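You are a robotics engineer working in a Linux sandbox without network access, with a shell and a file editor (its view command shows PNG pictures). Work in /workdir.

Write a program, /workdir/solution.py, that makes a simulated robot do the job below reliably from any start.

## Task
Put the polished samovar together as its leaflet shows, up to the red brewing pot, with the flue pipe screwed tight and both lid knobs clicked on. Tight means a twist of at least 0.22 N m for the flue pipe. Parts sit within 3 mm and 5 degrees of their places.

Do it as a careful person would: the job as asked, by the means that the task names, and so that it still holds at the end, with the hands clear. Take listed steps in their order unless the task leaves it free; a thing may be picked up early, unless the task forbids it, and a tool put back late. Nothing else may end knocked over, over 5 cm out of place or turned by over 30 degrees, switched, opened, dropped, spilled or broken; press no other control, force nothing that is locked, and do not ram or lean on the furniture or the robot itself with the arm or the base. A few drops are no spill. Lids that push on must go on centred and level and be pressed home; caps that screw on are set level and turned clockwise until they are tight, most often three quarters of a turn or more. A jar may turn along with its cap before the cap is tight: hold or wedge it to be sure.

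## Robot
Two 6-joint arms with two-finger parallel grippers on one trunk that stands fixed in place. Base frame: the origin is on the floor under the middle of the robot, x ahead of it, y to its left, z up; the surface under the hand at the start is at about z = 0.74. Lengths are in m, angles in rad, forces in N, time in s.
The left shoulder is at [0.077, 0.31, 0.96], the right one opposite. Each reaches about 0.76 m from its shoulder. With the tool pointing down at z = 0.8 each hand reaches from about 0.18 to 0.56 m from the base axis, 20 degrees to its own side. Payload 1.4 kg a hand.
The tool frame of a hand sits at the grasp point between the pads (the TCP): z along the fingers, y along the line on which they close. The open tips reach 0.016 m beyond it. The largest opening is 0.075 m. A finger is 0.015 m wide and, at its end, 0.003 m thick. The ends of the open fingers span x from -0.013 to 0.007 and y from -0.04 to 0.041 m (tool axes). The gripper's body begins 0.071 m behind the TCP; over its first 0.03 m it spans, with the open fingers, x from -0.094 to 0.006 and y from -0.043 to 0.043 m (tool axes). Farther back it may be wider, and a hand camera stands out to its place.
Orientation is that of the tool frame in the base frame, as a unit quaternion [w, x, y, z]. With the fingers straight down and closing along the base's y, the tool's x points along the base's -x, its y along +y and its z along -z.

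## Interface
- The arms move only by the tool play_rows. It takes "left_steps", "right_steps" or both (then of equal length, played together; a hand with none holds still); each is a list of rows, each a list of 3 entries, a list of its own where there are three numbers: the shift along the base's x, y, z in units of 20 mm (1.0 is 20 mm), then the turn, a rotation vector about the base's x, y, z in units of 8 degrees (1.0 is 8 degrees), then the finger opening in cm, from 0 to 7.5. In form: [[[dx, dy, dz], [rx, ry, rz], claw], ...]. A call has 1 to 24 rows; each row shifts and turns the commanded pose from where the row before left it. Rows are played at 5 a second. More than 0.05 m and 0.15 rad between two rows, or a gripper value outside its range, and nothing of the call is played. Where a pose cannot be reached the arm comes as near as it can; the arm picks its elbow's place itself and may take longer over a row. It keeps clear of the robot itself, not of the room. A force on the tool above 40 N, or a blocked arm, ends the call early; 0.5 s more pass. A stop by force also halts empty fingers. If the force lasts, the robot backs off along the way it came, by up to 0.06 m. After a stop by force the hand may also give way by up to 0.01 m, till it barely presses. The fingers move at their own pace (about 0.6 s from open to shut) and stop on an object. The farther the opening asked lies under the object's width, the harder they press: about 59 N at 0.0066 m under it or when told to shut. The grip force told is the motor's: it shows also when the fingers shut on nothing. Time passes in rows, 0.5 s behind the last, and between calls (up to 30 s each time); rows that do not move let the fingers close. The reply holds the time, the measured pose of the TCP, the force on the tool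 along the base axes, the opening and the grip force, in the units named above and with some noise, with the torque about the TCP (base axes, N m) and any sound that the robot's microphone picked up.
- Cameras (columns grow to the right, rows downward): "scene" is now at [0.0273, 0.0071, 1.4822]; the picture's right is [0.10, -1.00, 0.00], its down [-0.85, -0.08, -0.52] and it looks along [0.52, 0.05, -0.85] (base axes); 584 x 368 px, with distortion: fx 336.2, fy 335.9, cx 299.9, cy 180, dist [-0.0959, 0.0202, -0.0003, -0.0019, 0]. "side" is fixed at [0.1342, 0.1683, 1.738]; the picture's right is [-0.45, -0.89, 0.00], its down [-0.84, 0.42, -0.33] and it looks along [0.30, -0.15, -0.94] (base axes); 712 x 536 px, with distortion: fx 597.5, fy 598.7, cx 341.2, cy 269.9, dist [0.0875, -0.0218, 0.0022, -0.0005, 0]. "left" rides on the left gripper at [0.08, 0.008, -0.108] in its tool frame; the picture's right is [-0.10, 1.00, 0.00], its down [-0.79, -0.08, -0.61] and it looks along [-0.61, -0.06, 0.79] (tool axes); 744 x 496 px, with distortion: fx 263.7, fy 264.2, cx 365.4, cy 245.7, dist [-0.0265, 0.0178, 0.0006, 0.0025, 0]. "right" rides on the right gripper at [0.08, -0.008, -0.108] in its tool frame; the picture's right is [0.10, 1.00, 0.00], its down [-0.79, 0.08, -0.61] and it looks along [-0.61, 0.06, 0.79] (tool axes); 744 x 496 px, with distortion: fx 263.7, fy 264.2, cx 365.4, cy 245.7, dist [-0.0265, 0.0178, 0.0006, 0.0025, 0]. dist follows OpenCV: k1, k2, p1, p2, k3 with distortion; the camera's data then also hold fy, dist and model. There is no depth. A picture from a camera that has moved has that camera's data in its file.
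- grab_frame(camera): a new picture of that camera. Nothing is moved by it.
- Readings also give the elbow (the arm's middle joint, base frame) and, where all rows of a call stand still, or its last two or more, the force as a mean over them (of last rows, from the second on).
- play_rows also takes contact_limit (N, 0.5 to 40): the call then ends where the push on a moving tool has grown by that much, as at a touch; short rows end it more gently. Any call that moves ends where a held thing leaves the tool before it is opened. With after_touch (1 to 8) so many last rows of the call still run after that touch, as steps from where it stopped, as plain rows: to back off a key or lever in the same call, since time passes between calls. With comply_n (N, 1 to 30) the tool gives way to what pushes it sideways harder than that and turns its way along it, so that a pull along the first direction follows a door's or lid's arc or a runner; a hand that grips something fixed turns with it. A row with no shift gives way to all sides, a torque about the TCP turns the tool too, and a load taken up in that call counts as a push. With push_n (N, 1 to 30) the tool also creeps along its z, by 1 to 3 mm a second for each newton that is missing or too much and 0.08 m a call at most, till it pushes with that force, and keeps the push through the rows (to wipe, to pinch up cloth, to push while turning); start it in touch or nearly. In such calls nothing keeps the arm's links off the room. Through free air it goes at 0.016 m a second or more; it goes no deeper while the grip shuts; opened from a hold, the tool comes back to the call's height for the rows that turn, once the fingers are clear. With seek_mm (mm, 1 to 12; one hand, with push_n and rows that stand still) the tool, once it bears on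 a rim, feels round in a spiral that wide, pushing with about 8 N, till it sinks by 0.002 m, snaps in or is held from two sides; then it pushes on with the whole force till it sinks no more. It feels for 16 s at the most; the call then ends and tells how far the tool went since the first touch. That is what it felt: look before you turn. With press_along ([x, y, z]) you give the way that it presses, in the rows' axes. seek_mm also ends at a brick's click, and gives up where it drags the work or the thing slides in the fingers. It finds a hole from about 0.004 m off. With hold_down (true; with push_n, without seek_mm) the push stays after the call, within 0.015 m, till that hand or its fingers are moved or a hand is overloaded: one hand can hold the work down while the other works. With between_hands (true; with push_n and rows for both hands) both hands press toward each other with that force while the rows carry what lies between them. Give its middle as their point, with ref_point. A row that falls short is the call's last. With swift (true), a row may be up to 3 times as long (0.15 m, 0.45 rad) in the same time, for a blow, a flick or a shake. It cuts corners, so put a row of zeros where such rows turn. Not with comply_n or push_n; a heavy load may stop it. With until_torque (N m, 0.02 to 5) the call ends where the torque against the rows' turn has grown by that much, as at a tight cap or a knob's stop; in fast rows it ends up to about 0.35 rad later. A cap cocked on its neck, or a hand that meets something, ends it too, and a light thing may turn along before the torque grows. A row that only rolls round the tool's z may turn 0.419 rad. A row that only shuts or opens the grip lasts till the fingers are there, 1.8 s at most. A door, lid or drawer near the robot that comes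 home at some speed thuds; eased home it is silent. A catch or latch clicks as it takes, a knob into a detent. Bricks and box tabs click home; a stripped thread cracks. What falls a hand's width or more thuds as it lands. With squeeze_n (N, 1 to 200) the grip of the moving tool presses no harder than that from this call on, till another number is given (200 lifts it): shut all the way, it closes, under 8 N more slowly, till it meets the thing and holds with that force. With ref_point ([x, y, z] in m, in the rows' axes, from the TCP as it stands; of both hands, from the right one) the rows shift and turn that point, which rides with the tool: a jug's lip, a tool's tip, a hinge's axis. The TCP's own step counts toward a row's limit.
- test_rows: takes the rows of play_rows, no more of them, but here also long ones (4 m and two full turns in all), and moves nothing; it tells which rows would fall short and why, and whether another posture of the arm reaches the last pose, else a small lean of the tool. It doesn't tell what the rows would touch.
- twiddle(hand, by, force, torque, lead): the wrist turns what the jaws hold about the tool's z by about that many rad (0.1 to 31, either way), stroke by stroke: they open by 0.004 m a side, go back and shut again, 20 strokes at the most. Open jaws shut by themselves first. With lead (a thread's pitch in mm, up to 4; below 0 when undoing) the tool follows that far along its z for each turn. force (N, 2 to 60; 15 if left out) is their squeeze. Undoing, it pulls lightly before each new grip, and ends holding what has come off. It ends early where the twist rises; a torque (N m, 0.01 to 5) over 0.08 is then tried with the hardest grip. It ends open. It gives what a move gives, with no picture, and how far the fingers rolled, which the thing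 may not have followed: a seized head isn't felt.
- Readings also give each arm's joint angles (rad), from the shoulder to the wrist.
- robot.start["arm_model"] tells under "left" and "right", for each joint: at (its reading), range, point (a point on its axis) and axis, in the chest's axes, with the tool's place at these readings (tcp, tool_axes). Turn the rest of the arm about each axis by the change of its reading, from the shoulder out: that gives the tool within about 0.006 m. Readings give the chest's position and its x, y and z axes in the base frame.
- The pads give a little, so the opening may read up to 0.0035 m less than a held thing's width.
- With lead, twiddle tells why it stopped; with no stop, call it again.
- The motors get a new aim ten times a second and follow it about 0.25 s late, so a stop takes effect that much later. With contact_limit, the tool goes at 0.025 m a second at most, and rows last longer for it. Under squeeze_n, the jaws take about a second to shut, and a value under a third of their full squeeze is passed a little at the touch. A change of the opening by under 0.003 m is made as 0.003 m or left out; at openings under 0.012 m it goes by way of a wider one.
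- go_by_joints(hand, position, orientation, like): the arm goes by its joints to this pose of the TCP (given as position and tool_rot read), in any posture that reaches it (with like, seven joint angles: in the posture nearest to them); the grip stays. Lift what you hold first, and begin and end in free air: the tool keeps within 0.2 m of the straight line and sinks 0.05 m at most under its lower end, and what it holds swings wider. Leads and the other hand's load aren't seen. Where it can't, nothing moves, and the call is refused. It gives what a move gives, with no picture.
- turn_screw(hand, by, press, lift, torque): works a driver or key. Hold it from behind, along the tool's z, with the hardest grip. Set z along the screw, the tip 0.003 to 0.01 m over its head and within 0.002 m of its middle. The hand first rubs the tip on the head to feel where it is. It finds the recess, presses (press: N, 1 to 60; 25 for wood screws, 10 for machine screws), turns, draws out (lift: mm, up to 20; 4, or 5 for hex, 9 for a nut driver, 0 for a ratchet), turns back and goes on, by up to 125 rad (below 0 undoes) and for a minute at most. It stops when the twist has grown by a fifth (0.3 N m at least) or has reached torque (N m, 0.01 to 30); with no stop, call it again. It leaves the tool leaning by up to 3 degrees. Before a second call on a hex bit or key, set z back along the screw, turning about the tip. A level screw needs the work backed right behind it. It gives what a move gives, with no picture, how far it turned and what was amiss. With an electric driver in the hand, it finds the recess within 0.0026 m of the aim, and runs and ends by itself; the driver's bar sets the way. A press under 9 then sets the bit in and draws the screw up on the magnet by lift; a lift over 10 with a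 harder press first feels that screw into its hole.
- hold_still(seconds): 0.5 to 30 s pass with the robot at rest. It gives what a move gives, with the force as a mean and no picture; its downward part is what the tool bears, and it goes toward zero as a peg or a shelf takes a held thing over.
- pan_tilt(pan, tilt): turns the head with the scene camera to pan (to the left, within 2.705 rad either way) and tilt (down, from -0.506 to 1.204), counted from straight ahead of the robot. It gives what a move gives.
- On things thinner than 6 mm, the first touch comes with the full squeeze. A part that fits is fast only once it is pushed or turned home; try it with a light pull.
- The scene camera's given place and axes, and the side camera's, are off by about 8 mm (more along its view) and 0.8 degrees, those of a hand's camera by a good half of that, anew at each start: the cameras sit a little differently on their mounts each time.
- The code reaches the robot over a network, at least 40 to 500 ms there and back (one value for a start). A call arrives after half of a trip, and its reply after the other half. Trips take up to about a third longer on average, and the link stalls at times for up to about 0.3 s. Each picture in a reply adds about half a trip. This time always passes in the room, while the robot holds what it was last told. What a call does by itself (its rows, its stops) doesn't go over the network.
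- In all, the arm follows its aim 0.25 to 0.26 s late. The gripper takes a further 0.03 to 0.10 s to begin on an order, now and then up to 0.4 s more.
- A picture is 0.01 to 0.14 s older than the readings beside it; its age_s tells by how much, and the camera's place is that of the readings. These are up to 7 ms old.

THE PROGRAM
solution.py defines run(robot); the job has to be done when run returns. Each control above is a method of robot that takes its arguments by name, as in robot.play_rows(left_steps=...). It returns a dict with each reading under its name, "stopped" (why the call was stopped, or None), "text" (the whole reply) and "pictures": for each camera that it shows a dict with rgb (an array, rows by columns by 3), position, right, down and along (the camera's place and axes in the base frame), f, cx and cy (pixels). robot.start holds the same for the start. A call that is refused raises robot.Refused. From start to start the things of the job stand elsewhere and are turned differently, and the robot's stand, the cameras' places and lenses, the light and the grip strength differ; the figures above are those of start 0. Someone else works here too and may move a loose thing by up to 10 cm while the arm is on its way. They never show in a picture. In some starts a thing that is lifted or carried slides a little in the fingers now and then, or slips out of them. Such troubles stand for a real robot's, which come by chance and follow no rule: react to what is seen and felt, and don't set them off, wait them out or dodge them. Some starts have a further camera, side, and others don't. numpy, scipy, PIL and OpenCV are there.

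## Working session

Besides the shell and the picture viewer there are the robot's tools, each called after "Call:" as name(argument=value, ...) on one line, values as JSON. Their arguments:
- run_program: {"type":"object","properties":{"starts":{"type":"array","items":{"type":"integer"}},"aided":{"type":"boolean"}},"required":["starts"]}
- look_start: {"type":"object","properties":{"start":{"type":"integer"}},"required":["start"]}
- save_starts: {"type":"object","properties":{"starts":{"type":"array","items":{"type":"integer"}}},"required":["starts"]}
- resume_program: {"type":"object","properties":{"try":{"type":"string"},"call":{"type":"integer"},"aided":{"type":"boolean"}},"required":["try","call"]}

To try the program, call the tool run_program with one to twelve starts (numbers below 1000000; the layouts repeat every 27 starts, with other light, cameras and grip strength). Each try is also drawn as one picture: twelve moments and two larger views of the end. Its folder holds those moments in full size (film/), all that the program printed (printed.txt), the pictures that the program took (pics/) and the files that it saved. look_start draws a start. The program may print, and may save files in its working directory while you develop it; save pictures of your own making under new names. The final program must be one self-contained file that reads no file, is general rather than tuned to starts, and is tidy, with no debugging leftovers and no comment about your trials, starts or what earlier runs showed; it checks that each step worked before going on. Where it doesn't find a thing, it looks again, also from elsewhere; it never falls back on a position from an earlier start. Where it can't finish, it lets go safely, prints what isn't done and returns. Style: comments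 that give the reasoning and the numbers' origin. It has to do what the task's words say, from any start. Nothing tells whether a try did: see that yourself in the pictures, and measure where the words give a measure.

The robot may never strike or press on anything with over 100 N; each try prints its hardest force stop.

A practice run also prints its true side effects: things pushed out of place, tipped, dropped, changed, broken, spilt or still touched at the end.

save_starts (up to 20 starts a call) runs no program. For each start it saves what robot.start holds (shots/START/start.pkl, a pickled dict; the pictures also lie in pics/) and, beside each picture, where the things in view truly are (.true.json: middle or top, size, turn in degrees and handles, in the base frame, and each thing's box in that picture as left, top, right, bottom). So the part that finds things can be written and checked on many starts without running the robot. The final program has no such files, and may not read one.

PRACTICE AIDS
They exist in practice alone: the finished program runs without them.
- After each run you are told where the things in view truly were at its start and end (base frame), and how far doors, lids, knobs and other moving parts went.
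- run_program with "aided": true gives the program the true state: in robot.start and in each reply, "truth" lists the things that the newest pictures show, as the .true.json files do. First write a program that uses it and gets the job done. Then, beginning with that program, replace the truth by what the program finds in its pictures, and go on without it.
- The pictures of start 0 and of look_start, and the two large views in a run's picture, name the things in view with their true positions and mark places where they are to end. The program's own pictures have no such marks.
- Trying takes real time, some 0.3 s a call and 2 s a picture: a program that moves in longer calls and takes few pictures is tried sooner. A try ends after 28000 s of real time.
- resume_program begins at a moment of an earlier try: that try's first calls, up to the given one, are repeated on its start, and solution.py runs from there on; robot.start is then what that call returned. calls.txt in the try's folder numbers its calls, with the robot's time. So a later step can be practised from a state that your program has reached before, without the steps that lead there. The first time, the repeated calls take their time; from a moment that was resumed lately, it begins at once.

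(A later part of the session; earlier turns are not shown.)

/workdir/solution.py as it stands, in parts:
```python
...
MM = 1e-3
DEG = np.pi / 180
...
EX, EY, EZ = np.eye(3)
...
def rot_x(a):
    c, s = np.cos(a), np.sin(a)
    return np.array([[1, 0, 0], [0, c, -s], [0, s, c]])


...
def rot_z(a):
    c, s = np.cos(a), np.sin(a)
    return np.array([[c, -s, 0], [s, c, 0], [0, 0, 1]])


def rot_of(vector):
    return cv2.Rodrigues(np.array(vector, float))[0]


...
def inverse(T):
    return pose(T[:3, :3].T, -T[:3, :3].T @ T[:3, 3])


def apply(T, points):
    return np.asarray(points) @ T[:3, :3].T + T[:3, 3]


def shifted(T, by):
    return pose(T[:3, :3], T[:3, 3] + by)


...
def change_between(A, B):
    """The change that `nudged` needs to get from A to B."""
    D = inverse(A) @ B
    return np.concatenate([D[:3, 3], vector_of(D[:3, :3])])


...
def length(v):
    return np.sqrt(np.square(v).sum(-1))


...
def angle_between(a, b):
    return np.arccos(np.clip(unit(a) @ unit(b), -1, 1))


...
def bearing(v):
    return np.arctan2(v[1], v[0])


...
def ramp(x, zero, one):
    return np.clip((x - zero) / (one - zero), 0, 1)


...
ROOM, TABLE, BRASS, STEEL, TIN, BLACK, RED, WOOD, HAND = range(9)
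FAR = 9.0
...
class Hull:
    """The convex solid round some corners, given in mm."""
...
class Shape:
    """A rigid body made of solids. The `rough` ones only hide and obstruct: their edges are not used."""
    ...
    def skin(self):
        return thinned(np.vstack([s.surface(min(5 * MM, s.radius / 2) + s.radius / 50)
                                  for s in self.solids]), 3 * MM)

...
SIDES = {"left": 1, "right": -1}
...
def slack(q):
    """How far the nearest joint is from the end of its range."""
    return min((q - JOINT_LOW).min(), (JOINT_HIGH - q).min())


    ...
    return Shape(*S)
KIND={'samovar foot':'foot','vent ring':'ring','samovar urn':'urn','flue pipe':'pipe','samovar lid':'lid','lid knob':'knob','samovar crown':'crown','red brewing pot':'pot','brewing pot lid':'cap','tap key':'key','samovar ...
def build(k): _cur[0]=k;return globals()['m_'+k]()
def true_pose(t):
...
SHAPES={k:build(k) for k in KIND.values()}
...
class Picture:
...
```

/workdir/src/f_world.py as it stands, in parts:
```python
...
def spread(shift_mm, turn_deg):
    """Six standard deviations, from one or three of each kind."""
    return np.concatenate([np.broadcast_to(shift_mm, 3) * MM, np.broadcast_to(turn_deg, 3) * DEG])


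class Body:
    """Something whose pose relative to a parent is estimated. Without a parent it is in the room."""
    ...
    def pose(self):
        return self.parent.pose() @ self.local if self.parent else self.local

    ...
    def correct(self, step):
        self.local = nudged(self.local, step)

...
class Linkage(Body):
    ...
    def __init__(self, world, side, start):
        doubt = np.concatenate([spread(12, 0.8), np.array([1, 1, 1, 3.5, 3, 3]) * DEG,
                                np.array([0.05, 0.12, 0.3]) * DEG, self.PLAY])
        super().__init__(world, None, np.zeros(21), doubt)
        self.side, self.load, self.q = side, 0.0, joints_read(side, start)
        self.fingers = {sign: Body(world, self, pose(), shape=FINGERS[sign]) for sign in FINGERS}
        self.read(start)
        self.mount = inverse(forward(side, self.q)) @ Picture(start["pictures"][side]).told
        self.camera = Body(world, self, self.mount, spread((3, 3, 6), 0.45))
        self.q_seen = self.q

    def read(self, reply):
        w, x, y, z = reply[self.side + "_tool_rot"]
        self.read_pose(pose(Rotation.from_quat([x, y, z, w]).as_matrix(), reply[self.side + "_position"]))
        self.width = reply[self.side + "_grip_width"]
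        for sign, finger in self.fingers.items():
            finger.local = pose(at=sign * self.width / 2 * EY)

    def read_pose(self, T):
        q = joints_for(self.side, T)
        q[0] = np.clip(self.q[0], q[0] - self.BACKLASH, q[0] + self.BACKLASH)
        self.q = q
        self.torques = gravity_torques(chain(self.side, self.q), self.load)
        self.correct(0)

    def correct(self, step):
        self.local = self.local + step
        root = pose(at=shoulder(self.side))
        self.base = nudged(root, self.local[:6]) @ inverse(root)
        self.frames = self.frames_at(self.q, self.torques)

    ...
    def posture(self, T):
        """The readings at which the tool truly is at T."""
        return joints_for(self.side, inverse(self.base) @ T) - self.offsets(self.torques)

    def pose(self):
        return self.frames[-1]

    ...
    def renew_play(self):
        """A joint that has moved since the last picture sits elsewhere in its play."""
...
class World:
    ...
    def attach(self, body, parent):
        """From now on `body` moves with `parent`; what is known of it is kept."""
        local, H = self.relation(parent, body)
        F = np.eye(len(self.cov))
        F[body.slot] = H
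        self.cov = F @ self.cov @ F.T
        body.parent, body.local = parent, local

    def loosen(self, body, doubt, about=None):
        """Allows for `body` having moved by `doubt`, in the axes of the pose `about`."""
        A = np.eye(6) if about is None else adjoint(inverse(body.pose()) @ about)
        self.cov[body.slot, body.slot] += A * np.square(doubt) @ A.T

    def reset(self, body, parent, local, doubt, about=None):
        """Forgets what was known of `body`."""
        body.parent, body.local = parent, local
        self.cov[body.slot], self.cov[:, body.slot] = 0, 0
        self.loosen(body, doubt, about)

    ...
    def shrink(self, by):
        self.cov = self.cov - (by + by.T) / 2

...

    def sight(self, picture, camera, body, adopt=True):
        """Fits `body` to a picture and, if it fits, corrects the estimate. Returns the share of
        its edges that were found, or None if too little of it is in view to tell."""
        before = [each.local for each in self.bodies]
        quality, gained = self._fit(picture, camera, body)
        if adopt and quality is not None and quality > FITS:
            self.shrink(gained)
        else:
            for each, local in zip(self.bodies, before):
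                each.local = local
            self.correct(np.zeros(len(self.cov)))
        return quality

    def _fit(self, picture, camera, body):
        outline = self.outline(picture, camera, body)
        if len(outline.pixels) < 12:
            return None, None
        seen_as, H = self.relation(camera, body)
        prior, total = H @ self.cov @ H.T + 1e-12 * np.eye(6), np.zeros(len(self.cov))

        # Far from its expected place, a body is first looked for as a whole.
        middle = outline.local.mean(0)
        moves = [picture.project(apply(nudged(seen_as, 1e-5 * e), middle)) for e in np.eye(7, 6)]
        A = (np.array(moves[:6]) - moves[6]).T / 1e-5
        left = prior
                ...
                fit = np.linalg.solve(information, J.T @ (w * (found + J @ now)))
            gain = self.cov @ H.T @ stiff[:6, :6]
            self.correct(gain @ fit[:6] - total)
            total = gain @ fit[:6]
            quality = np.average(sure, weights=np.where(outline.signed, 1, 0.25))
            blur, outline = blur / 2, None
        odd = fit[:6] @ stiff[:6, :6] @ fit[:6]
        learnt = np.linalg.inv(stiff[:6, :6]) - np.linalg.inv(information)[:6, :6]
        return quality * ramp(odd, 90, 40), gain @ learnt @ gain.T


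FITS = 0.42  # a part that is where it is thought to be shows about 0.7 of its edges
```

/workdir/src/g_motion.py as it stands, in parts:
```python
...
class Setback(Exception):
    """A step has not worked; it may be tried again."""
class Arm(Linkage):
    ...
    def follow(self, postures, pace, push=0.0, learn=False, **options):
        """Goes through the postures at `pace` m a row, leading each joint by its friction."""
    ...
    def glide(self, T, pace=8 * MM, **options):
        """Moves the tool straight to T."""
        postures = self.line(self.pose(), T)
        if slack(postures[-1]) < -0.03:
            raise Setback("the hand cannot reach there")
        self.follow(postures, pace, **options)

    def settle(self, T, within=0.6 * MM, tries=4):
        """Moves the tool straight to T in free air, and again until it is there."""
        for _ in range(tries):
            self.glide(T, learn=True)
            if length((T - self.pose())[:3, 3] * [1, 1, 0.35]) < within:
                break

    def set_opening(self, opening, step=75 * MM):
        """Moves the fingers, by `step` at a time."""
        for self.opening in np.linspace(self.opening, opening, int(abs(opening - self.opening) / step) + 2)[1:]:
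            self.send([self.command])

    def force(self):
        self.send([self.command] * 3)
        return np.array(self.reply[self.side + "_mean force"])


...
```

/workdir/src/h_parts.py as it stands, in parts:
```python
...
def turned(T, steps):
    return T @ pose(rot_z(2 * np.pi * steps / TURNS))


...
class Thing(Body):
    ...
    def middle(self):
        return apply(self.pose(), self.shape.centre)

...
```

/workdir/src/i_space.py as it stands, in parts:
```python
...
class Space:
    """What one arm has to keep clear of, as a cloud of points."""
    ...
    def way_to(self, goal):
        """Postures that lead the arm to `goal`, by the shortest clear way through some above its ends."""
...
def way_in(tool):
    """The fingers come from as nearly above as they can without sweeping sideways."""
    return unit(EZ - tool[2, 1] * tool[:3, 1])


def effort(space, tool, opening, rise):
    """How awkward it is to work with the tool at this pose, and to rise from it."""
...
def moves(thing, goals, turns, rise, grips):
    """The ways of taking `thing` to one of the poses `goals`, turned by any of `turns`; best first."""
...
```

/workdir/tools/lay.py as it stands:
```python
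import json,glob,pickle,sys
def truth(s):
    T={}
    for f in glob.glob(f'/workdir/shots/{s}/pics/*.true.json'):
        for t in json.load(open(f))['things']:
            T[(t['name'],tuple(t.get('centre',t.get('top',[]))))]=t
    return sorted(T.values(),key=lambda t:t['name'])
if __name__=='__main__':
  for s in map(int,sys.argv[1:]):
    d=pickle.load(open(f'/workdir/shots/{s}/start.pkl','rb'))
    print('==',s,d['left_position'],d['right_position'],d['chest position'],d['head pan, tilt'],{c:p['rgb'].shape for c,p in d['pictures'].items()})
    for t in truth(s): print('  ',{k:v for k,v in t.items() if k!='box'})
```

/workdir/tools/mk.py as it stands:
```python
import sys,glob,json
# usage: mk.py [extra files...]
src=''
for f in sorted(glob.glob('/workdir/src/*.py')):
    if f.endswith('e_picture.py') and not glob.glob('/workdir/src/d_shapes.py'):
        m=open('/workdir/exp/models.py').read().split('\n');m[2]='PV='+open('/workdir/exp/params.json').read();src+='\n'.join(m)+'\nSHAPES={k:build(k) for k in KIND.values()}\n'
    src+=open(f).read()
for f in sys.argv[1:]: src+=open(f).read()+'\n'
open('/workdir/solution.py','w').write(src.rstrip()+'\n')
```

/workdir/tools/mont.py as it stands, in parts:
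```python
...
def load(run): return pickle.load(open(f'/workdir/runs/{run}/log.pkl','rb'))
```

```bash
cd /workdir; python - <<'E'
s=open('src/f_world.py').read()
a=s.index('    def sight(');b=s.index('    def _fit(')
s=s[:a]+'''    def state(self):
        return self.cov.copy(), [(body.parent, body.local) for body in self.bodies]

    def restore(self, state):
        self.cov = state[0].copy()
        for body, (body.parent, body.local) in zip(self.bodies, state[1]):
            pass
        for arm in self.arms:
            arm.correct(0)

    def sight(self, picture, camera, body, guesses=()):
        """Fits `body` to a picture and, if it fits, corrects the estimate. Each of `guesses` changes
        what is assumed beforehand, and is taken if the fit is then clearly better. Returns the share
        of the body's edges that were found, or None if too little of it is in view to tell."""
        before = best = self.state()
        best_quality = None
        for guess in (lambda: None, *guesses):
            self.restore(before)
            guess()
            quality = self._fit(picture, camera, body)
            if quality is not None and (best_quality is None or quality > best_quality + 0.04):
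                best_quality, best = quality, self.state() if quality > FITS else before
        self.restore(best)
        return best_quality

'''+s[b:]
s=s.replace("""        for body, (body.parent, body.local) in zip(self.bodies, state[1]):
            pass
""","""        for body, (parent, local) in zip(self.bodies, state[1]):
            body.parent, body.local = parent, local
""")
s=s.replace("return None, None","return None")
s=s.replace("        return quality * ramp(odd, 90, 40), gain @ learnt @ gain.T","        self.shrink(gain @ learnt @ gain.T)\n        return quality * ramp(odd, 90, 40)")
open('src/f_world.py','w').write(s)
s=open('src/g_motion.py').read()
s=s.replace('''        for _ in range(tries):
            self.glide(T, learn=True)
            if length((T - self.pose())[:3, 3] * [1, 1, 0.35]) < within:''','''        spot = self.held.local[:, 3] if self.held else [0, 0, 0, 1]
        for _ in range(tries):
            self.glide(T, learn=True)
            if length((T - self.pose()) @ spot * [1, 1, 0.35, 0]) < within:''')
open('src/g_motion.py','w').write(s)
E
cat > src/k_work.py <<'E'
# ----------------------------------------------------------------------------
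# Picking and placing
# ----------------------------------------------------------------------------

PARKED = np.array([1.3, -0.1, 1.75, 1.2, 0, 0])  # out to the side, clear of the table and of the head's view


class Hands:
    def __init__(self, robot):
        self.robot, self.world = robot, World()
        self.arms = [Arm(robot, self.world, side) for side in SIDES]
        self.eyes = Eyes(robot, self.world)

    def park(self, arm):
        parked = PARKED * [SIDES[arm.side], 1, 1, 1, 1, 1]
        if np.abs(arm.q - parked).max() > 0.15:
            arm.follow(Space(arm).way_to(parked), 35 * MM)

    def travel(self, arm, T):
        for other in self.arms:
            if other is not arm:
                self.park(other)
        goal = arm.posture(T)
        if slack(goal) < 0:
            raise Setback("the hand cannot reach there")
        arm.follow(Space(arm).way_to(goal), 25 * MM if arm.held else 35 * MM)

    def pick(self, thing, arm, grip, side):
        """Takes `thing` and lifts it a little."""
        def tool(height):
            T = turned(thing.pose(), side) @ grip.tool
            return shifted(T, height * way_in(T))

        # At this height the fingertips are still just above the thing.
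        clear = ((thing.skin() @ way_in(tool(0))).max()
                 - (apply(tool(0), TIP_CORNERS) @ way_in(tool(0))).min() + 6 * MM)
        arm.opening = 75 * MM
        self.travel(arm, tool(45 * MM))
        self.eyes.check(arm, thing)
        arm.opening = grip.opening
        for _ in range(3):
            arm.settle(tool(clear))
            self.eyes.check(arm, thing)
            if length((tool(clear) - arm.pose())[:2, 3]) < min(0.4 * (grip.opening - grip.width), 2 * MM):
                break
        arm.settle(tool(0), within=0.8 * MM, tries=3)
        arm.set_opening(max(grip.width - 10 * MM, 0), step=8 * MM)
        arm.set_opening(0)
        if abs(arm.width + 1 * MM - grip.width) > 4 * MM:
            raise Setback(f"the fingers have not got hold of {thing}")
        self.take_hold(arm, thing)
        arm.glide(shifted(arm.pose(), 30 * MM * EZ))
        self.eyes.check(arm, thing)

    def take_hold(self, arm, thing):
        self.world.attach(thing, arm)
        self.world.loosen(thing, spread((0.4, 1.5, 0.4), (2.5, 1, 2.5)), arm.pose() @ pose(at=PAD))
        arm.held, arm.load = thing, thing.kind.kg

    def let_go(self, arm, parent, opening):
        thing = arm.held
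        self.world.attach(thing, parent)
        self.world.loosen(thing, spread(1, 2))
        arm.held, arm.load = None, 0.0
        arm.follow([arm.q], 5 * MM)
        arm.set_opening(opening, step=15 * MM)

    def lower(self, arm, place, entry):
        """Brings the held thing down to `place`; they meet `entry` m above it."""
        thing = arm.held

        def tool(height, aside=0):
            return shifted(place.pose(), height * EZ + aside) @ inverse(thing.local)

        def miss():
            return (thing.pose() - place.pose())[:3, 3]

        self.travel(arm, tool(entry + 30 * MM))
        self.eyes.check(arm, place.parent, thing)
        for attempt in range(7):
            aside = min(attempt, 1) * 1.3 * MM * rot_z(2.4 * attempt) @ EX
            for _ in range(3):
                arm.settle(tool(entry + 5 * MM, aside))
                self.eyes.check(arm, place.parent, thing)
                if length((miss() - aside)[:2]) < 0.8 * MM or not place.parent:
                    break
            height, last = miss()[2], FAR
            while height > 0.5 * MM and last - height > 1.5 * MM:
                arm.glide(tool(max(height - 7 * MM, -3 * MM), aside), pace=3 * MM)
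                height, last = miss()[2], height
            arm.follow([arm.q], 3 * MM, push=9.81 * arm.load + 3)
            if miss()[2] < SEATED:
                return
        raise Setback(f"{thing} does not go in")

    def withdraw(self, arm, by=35 * MM):
        arm.glide(shifted(arm.pose(), by * way_in(arm.pose())))

SEATED = 2 * MM
E
cat > src/j_eyes.py <<'E'
# ----------------------------------------------------------------------------
# Looking
# ----------------------------------------------------------------------------

class Eyes:
    def __init__(self, robot, world):
        self.robot, self.world = robot, world
        for arm in world.arms:
            picture = Picture(robot.start["pictures"][arm.side])
            for finger in arm.fingers.values():
                world.sight(picture, arm.camera, finger)

    def picture(self, arm):
        picture = Picture(self.robot.grab_frame(camera=arm.side)["pictures"][arm.side])
        arm.read_pose(picture.told @ inverse(arm.mount))
        arm.renew_play()
        return picture

    def look(self, arm, *wanted):
        world, picture, eye = self.world, self.picture(arm), arm.camera.pose()[:3, 3]
        if not arm.held:
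            for finger in arm.fingers.values():
                world.sight(picture, arm.camera, finger)
        fits, marks = {}, 0
        for thing in sorted(world.things, key=lambda t: length(t.middle() - eye) / np.sqrt(t.shape.radius)):
            if thing in wanted:
                if thing is arm.held:
                    slid = functools.partial(world.loosen, thing, spread((3, 0.7, 3), (2, 7, 2)), arm.pose() @ pose(at=PAD))
                else:
                    slid = functools.partial(world.loosen, thing, spread((5, 5, 0.1), (0.1, 0.1, 8)), pose(at=thing.pose()[:3, 3]))
                fits[thing] = world.sight(picture, arm.camera, thing, [slid])
            elif thing.found and marks < 3:
                fits[thing] = world.sight(picture, arm.camera, thing)
                marks += (fits[thing] or 0) > FITS
        return fits

    def check(self, arm, *wanted):
        fits = self.look(arm, *wanted)
        thing = wanted[-1]
        if (fits[thing] or 0) < FITS:
            print(f"{thing} is not seen")


E
cat > exp/dev.py <<'E'
# ---- development hooks ----
import pickle,time,sys,os,json
np.set_printoptions(precision=1,suppress=True,linewidth=200)
U=spread(1,1);LOG=open('log.txt','w');D=dict(pic=0,call=0,t=0,truth={},robot=None);SNAPS=[]
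def log(*a): print(f"[{D['call']} {D['t']:.0f}s]",*a,file=LOG,flush=True)
SHORT={id(s):k for k,s in SHAPES.items()}
def nm(t): return SHORT.get(id(t.shape),'f') if t else '-'
class Spy:
    def __init__(s,robot): s.r=robot;s.start=robot.start;s.Refused=robot.Refused;D['robot']=s
    def __getattr__(s,n):
        def f(**kw):
            r=getattr(s.r,n)(**kw);D['call']+=1;D['t']=r.get('t',D['t']);D['last']=r
            if r.get('pictures'): D['pic']+=1;D['data']=list(r['pictures'].values())[0];D['truth']=r.get('truth',[])
            if r.get('stopped'): log('STOPPED',r['stopped'])
            for l in r.get('text','').split('\n'):
                if 'sound' in l or 'heard' in l or 'micro' in l: log('SOUND',l,[k for k in r if not k.startswith(('left','right'))])
            return r
        return f
def hook(cls,name,after=None,before=None):
    f=getattr(cls,name)
    def g(*a,**k):
        if before: before(*a,**k)
        r=f(*a,**k)
        if after: after(r,*a,**k)
        return r
    setattr(cls,name,g)
def true_of(t):
    c=[u for u in D['truth'] if KIND.get(u['name'])==nm(t)]
    return min(c,key=lambda u:length(u['centre']-t.middle())) if c else None
def after_look(fits,eyes,arm,*wanted):
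    w=eyes.world;s=''
    for t in wanted:
        if t is None: continue
        u=true_of(t);T=t.pose()
        s+=f" | {nm(t)} {T[:3,3]*1e3} tilt {angle_between(T[:3,2],EZ)/DEG:.1f}"
        if u: s+=f" true {np.array(u['centre'][:2])*1e3} {np.array(u['foot_top_z'])*1e3} {u['tilt']}"
    log('look',arm.side[0],' '.join(f'{nm(t)}:{q:.2f}' for t,q in fits.items() if q is not None),s)
    SNAPS.append(dict(call=D['call'],side=arm.side,cam=arm.camera.pose(),tool=arm.pose(),width=arm.width,things=[(nm(t),t.pose(),fits.get(t),nm(t.parent) if isinstance(t.parent,Thing) else 'arm' if t.parent else None) for t in w.things if t.found],truth=D['truth']))
    pickle.dump(SNAPS,open('snaps.pkl','wb'))
hook(Eyes,'look',after_look)
def after_glide(r,a,T,*x,**k):
    spot=a.held.local[:,3] if a.held else [0,0,0,1]
    log('  glide',a.side[0],'err',((a.pose()-T)@spot)[:3]*1e3,'z %.1f'%((a.pose()@spot)[2]*1e3),a.reply[a.side+'_force'],k or '')
hook(Arm,'glide',after_glide)
hook(Arm,'set_opening',lambda r,a,*x,**k:log('  opening %.1f width %.1f'%(a.opening*1e3,a.width*1e3),a.reply[a.side+'_gripper_force']))
hook(Space,'way_to',lambda r,s,g:log('  way',s.arm.side[0],len(r),g))
ARMF=('q','q_seen','command','sent','lag','opening','load','mount')
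def save_state(h,name,**extra):
    B=h.world.bodies;ix=lambda b:None if b is None else B.index(b)
    pickle.dump(dict(cov=h.world.cov,b=[(ix(b.parent),b.local,getattr(b,'found',None)) for b in B],clutter=h.world.clutter,call=D['call'],extra=extra,
        arms=[dict({k:getattr(a,k) for k in ARMF},held=ix(a.held)) for a in h.arms]),open(f'state_{name}.pkl','wb'));log('=== STATE',name,'cpu %.0f'%time.process_time())
def load_state(h,f):
    S=pickle.load(open(f,'rb'));B=h.world.bodies;g=lambda i:None if i is None else B[i];h.world.cov=S['cov'];h.world.clutter=S['clutter'];D['call']=S['call']
    for b,(p,l,fo) in zip(B,S['b']): b.parent=g(p);b.local=l;b.found=fo
    for a,d in zip(h.arms,S['arms']): a.__dict__.update(d);a.held=g(a.held);a.read(h.robot.start)
    return S['extra']
def from_truth(h,truth):
    w=h.world;left=list(w.things)
    hs=[u for u in truth if u['name']=='samovar handle']
    if len(hs)==2 and not any(u['name']=='polishing holder' for u in truth):
        truth=truth+[dict(min(hs,key=lambda u:np.dot(u['centre'],rot_z(u['yaw']*DEG)[:,0])),name='polishing holder',tilt=0,foot_top_z=[.74])]
    for u in truth:
        t=next((t for t in left if nm(t)==KIND.get(u['name'])),None)
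        if t: left.remove(t);T=true_pose(u);w.reset(t,None,T,spread((1,1,.1),(.05,.05,.7)),pose(at=T[:3,3]));t.found=True
    lf=[u for u in truth if u['name']=='samovar leaflet']
    c,yaw=(lf[0]['centre'],lf[0]['yaw']) if lf else ([max(t.middle()[0] for t in w.things if t.found and t.middle()[1]>-.1)+.16,.13],-90)
    w.clutter.append(apply(pose(rot_z(yaw*DEG),[c[0],c[1],.74]),Shape(Hull(WOOD,[(x,y,z) for x in(-210,210) for y,z in((-97,0),(-90,0),(0,265))])).skin))
    return [nm(t) for t in left]
E
cat > exp/e3.py <<'E'
RESUME=None
def run(robot):
    robot=Spy(robot);h=Hands(robot);w=h.world
    foot,ring,urn,pipe,h1,h2,key,lid,k1,k2,crown,pot,cap,holder=[Thing(w,k) for k in(FOOT,RING,URN,PIPE,HANDLE,HANDLE,KEY,LID,KNOB,KNOB,CROWN,POT,CAP,HOLDER)]
    first=0
    if RESUME: first=load_state(h,RESUME)['i']
    else:
        log('missing',from_truth(h,robot.start['truth']))
        for a in h.arms: h.eyes.look(a)
    flip=pose(rot_x(np.pi))
    def at(x,y,z,R=np.eye(3)): return pose(R,np.array([x,y,z])*MM)
    ALL=range(TURNS)
    steps=[(crown,None,[at(330,450,740)],ALL,0,2),(foot,None,[at(355,30,740)],range(0,24,6),0,2),(ring,foot,[at(0,0,32)],ALL,8,3),(urn,foot,None,[0],20,8),
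      (pipe,None,[at(420,300,740)],ALL,0,2),(pipe,foot,[at(0,0,60)],ALL,14,30),
      (h1,urn,[at(81,0,93,rot_x(np.pi/2))@f for f in(pose(),flip)],ALL,8,4),(h2,urn,[at(-81,0,93,rot_x(np.pi/2))@f for f in(pose(),flip)],ALL,8,4),(key,urn,[at(0,-86,27.5)],(0,12),20,5),
      (lid,urn,[at(0,0,106)],(0,12),30,4),(k1,lid,[at(43.6,0,13)],ALL,9,6),(k2,lid,[at(-43.6,0,13)],ALL,9,6),(crown,lid,[at(0,0,26)],ALL,16,6),(pot,crown,None,[0],9,5),(cap,pot,[at(0,0,51.5)],ALL,7,3)]
    for i,(t,parent,seats,turns,entry,tol) in enumerate(steps):
        if i<first: continue
        save_state(h,i,i=i);globals()['SEATED']=tol*MM
        P=parent.pose() if parent else pose()
        if t is urn: seats=[at(0,0,51,rot_z(np.round((-np.pi/2-bearing(P[:,0]))/(np.pi/2))*np.pi/2))]
        if t is pot: seats=[at(0,0,21.6,rot_z(bearing(urn.pose()[:,0])-bearing(P[:,0])))]
        screw=t is pipe and parent
        t0=time.process_time();M=moves(t,[P@s for s in seats],turns,(entry+30)*MM,[PIPE_END] if screw else t.kind.grips)
        if screw: M=[m for m in M if m.arm.posture(turned(P@seats[0],m.side+m.turn)@m.grip.tool)[5]<-1.2]
        m=M[0];log('move',nm(t),len(M),m.arm.side,'cost %.1f'%m.cost,'tilt %.0f'%(angle_between(m.grip.tool[:3,2],-EZ)/DEG),m.side,m.turn,'cpu %.1f'%(time.process_time()-t0))
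        a=m.arm;h.pick(t,a,m.grip,m.side);log('force',a.force())
        place=Body(w,parent,turned(seats[m.goal],m.turn));h.lower(a,place,entry*MM)
        def rep(tag): log(tag,'miss',(t.pose()-place.pose())[:3,3]*1e3,'force',a.force(),a.reply[a.side+'_moment'])
        rep('lowered');q=a.q
        if screw:
            T=a.pose();ax=t.pose()[:3,3];tot=0
            for stroke in range(7):
                while a.q[5]<1.7:
                    T=pose(at=ax)@pose(rot_z(-.2))@pose(at=-ax)@T;T[2,3]=a.pose()[2,3];tot+=.2
                    a.follow([a.posture(T)],.003,push=6);log('screw %.1f'%tot,(a.pose()-T)[:3,3]*1e3,'z %.1f'%(t.pose()[2,3]*1e3),(a.command-a.q)[5].round(3),a.reply[a.side+'_force'],a.reply[a.side+'_moment'])
                    if abs(a.reply[a.side+'_moment'][2])>.35: break
                h.eyes.look(a,foot,urn,t);log([(u['name'],u['yaw']) for u in D['truth'] if u['name'] in('samovar foot','samovar urn','flue pipe')])
                if abs(a.reply[a.side+'_moment'][2])>.35: break
                h.let_go(a,parent,.05);ax=t.pose()[:3,3];Q=[]
                while not Q or Q[-1][5]>-1.7: T=pose(at=ax)@pose(rot_z(.2))@pose(at=-ax)@T;Q.append(a.posture(T))
                a.follow(Q,.01);a.settle(T);a.set_opening(0);h.take_hold(a,t)
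        elif parent:
            for F in (8,14,20,26) if t.kind is KNOB else (9,):
                a.follow([q],.005,push=F);rep('press %d'%F)
        a.follow([q],.005,push=9.81*a.load+1);rep('eased');h.eyes.look(a,parent,t)
        h.let_go(a,parent,m.grip.opening);h.withdraw(a);h.eyes.look(a,parent,t);log('RESULT',nm(t),change_between(place.pose(),t.pose())/U)
    save_state(h,'end',i=99)
    for a in h.arms: h.park(a)
E
cat > tools/fake.py <<'E'
"""Kinematic dry run: python tools/fake.py START"""
import sys,os,pickle;sys.path.insert(0,'/workdir/tools');import lay
os.makedirs('/workdir/tmp/fake',exist_ok=True);os.chdir('/workdir/tmp/fake')
exec(compile(open('/workdir/solution.py').read(),'/workdir/solution.py','exec'))
class Fake:
    class Refused(Exception): pass
    def __init__(s,n):
        s.start=pickle.load(open(f'/workdir/shots/{n}/start.pkl','rb'));s.start['truth']=lay.full(n);s.r={k:v for k,v in s.start.items() if k!='pictures'};s.T={};s.t=0
        for h in SIDES:
            w,x,y,z=s.r[h+'_tool_rot'];s.T[h]=pose(Rotation.from_quat([x,y,z,w]).as_matrix(),s.r[h+'_position'])
    def play_rows(s,**k):
        for h in SIDES:
            for sh,ro,c in k.get(h+'_steps',[]):
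                assert length(sh)*.02<.05 and length(ro)*8*DEG<.15,(sh,ro)
                s.T[h]=pose(rot_of(np.array(ro)*8*DEG)@s.T[h][:3,:3],s.T[h][:3,3]+np.array(sh)*.02);s.r[h+'_grip_width']=max(c/100,D.get('w',0));s.t+=.2
            x,y,z,w=Rotation.from_matrix(s.T[h][:3,:3]).as_quat();s.r[h+'_tool_rot']=[w,x,y,z];s.r[h+'_position']=s.T[h][:3,3];s.r[h+'_mean force']=[0,0,0]
        s.t+=1;return dict(s.r,t=s.t,stopped=None,text='')
Arm.FRICTION=np.zeros(6);Arm.STIFFNESS=Arm.STIFFNESS*1e6;Arm.BACKLASH=0
Eyes.look=lambda s,arm,*w:{t:.7 for t in s.world.things}
hook(Hands,'pick',before=lambda s,t,a,g,*x:D.update(w=g.width))
if __name__=='__main__': run(Fake(int(sys.argv[1])))
E
cat >> tools/lay.py <<'E'
def full(s):
    T={}
    for k in (s%27,s%27+27):
        for t in truth(k): T[(t['name'],round(t['centre'][0],2),round(t['centre'][1],2))]=t
    return list(T.values())
E
export OMP_NUM_THREADS=1 OPENBLAS_NUM_THREADS=1; python tools/mk.py exp/dev.py exp/e3.py; time python tools/fake.py 0; grep -E "move|way|STATE" tmp/fake/log.txt | cut -c1-150
```

```text
[0 0s] === STATE 0 cpu 1
[0 0s] move crown 860 left cost 0.2 tilt 0 14 13 cpu 0.4
[0 0s]   way r 1 [-1.3 -0.1  1.8  1.2  0.   0. ]
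[1 4s]   way l 2 [-0.6  0.6  1.8  0.8 -0.  -0.1]
[11 20s]   way l 3 [ 0.5  0.5  1.9  0.7 -0.  -0.2]
[26 45s] === STATE 1 cpu 1
[26 45s] move foot 287 left cost 0.1 tilt 12 4 18 cpu 0.3
[26 45s]   way l 2 [-0.5  0.8  1.2  0.9 -0.  -0. ]
[37 64s]   way l 1 [-0.7  0.6  1.7  0.7 -0.  -0.2]
[49 82s] === STATE 2 cpu 2
[49 82s] move ring 354 left cost 1.1 tilt 15 6 2 cpu 0.2
[49 82s]   way l 2 [-0.2  0.3  2.3  0.6 -0.2  1.2]
[59 98s]   way l 2 [-0.6  0.8  1.4  1.1  0.2 -1.1]
[77 128s] === STATE 3 cpu 2
[77 128s] move urn 26 left cost 0.4 tilt 15 -1 0 cpu 0.1
[77 128s]   way l 2 [ 0.   0.7  1.3  1.1 -0.2 -1.3]
[87 144s]   way l 1 [-0.8  0.3  1.7  1.1  0.2  1. ]
[105 175s] === STATE 4 cpu 2Traceback (most recent call last):
  File "/workdir/tools/fake.py", line 21, in <module>
    if __name__=='__main__': run(Fake(int(sys.argv[1])))
                             ~~~^^^^^^^^^^^^^^^^^^^^^^^^
  File "/workdir/solution.py", line 1522, in run
    m=M[0];log('move',nm(t),len(M),m.arm.side,'cost %.1f'%m.cost,'tilt %.0f'%(angle_between(m.grip.tool[:3,2],-EZ)/DEG),m.side,m.turn,'cpu %.1f'%(time.process_time()-t0))
      ~^^^
IndexError: list index out of range

real	0m2.670s
user	0m2.420s
sys	0m0.151s
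```

```bash
cd /workdir; export OMP_NUM_THREADS=1 OPENBLAS_NUM_THREADS=1; cat > tmp/p1.py <<'E'
import sys
__name__='x';exec(open('/workdir/tools/fake.py').read())
for n in range(27):
    h=Hands(Fake(n));w=h.world
    T=[Thing(w,k) for k in(FOOT,RING,URN,PIPE,HANDLE,HANDLE,KEY,LID,KNOB,KNOB,CROWN,POT,CAP,HOLDER)]
    miss=from_truth(h,lay.full(n));out=[]
    for t in T[:-1]:
        if not t.found: continue
        best=(np.inf,)
        for a in h.arms:
            sp=Space(a,but=[t],other_arm=False)
            for g in t.kind.grips:
                for s in g.sides:
                    e=effort(sp,turned(t.pose(),s)@g.tool,g.opening,.045)
                    if e<best[0]: best=(round(e,1),a.side[0],round(angle_between(g.tool[:3,2],-EZ)/DEG),s)
        if best[0]>2.5: out.append(f"{nm(t)}{t.middle()[:2]*1e3} {bearing(t.pose()[:,2 if nm(t) in('pipe','handle') else 0])/DEG:.0f} {' '.join(map(str,best))}")
    print(n,'missing',miss,out)
E
python tmp/p1.py
```

```text
0 missing [] ['pipe[617.9  58.2] -62 inf', 'handle[ 614. -128.] -172 inf', 'handle[ 622. -187.] -172 inf']
1 missing [] ['pipe[283.2  24. ] -166 inf', 'handle[ 533. -199.] 178 inf', 'handle[ 531. -259.] 178 inf']
2 missing [] ['pipe[625.8 308. ] -10 inf', 'handle[ 628. -144.] 173 inf', 'handle[ 620. -203.] 173 inf']
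3 missing [] ['handle[684. 186.] -130 inf', 'handle[729. 147.] -130 inf', 'cap[685.   7.] 112 inf']
4 missing [] ['pipe[441.8 105. ] 3 inf', 'handle[ 565. -223.] 177 inf', 'handle[ 562. -283.] 177 inf']
5 missing [] ['pipe[355.2 113. ] 168 inf', 'handle[ 575. -140.] -163 inf', 'handle[ 593. -197.] -163 inf']
6 missing [] ['handle[590. -17.] 179 inf', 'handle[589. -77.] 179 inf', 'cap[ 694. -109.] -134 2.7 r 52 9']
7 missing [] ['ring[583. 382.] 4 3.2 l 24 5', 'pipe[610.  289.8] 74 inf', 'handle[579. -59.] 178 inf', 'handle[ 577. -119.] 178 inf']
8 missing [] ['handle[ 591. -179.] -156 inf', 'handle[ 615. -234.] -156 inf']
9 missing [] ['pipe[632.9 112.9] 48 inf', 'handle[ 650. -122.] -160 inf', 'handle[ 671. -178.] -160 inf']
10 missing [] ['pipe[622.  330.2] -83 inf', 'handle[659. -78.] -178 inf', 'handle[ 661. -138.] -178 inf']
11 missing [] ['pipe[632.9 226.9] 50 inf', 'handle[ 623. -100.] -172 inf', 'handle[ 632. -160.] -172 inf']
12 missing [] ['pipe[601.   65.8] 83 inf', 'handle[ 542. -291.] -177 inf', 'handle[ 545. -351.] -177 inf']
13 missing [] ['pipe[618.8  63.1] -19 inf', 'handle[ 577. -226.] -176 inf', 'handle[ 581. -286.] -176 inf', 'key[ 656. -108.] 102 inf']
14 missing [] ['pipe[589.  238.8] 76 inf', 'handle[555. -69.] -180 inf', 'handle[ 555. -129.] -180 inf']
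15 missing [] ['pipe[643.1 255.8] 113 inf', 'handle[600.  11.] -164 inf', 'handle[617. -46.] -164 inf']
16 missing [] ['pipe[602.   74.8] 90 inf', 'handle[555. -69.] -180 inf', 'handle[ 555. -129.] -180 inf']
17 missing [] ['handle[555. -36.] 166 inf', 'handle[541. -95.] 166 inf', 'key[610. 187.] 94 inf']
18 missing [] ['handle[530. -97.] 179 inf', 'handle[ 529. -157.] 179 inf', 'knob[182.  -6.] -118 inf']
19 missing [] ['pipe[614.  124.8] 94 inf', 'handle[ 629. -119.] 177 inf', 'handle[ 626. -178.] 177 inf', 'key[598.  11.] -88 inf', 'knob[664.  54.] 59 inf']
20 missing [] ['handle[610. -41.] -174 inf', 'handle[ 616. -101.] -174 inf']
21 missing [] ['pipe[601.  196.8] 74 inf', 'handle[ 642. -206.] -175 inf', 'handle[ 647. -266.] -175 inf', 'key[ 713. -370.] 103 inf']
22 missing [] ['pipe[586.  274.2] -89 inf', 'handle[ 554. -117.] -178 inf', 'handle[ 556. -177.] -178 inf']
23 missing [] ['pipe[605.  172.2] -81 inf', 'handle[ 555. -119.] -180 inf', 'handle[ 555. -179.] -180 inf', 'cap[ 723. -139.] -179 inf']
24 missing [] ['handle[ 511. -165.] 177 inf', 'handle[ 509. -225.] 177 inf']
25 missing [] ['handle[619. -80.] 169 inf', 'handle[ 607. -139.] 169 inf', 'key[658. 281.] 127 inf']
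26 missing [] ['pipe[575.    5.8] 99 inf', 'handle[ 574. -300.] -169 inf', 'handle[ 586. -359.] -169 inf', 'key[626.  88.] -87 inf']
```

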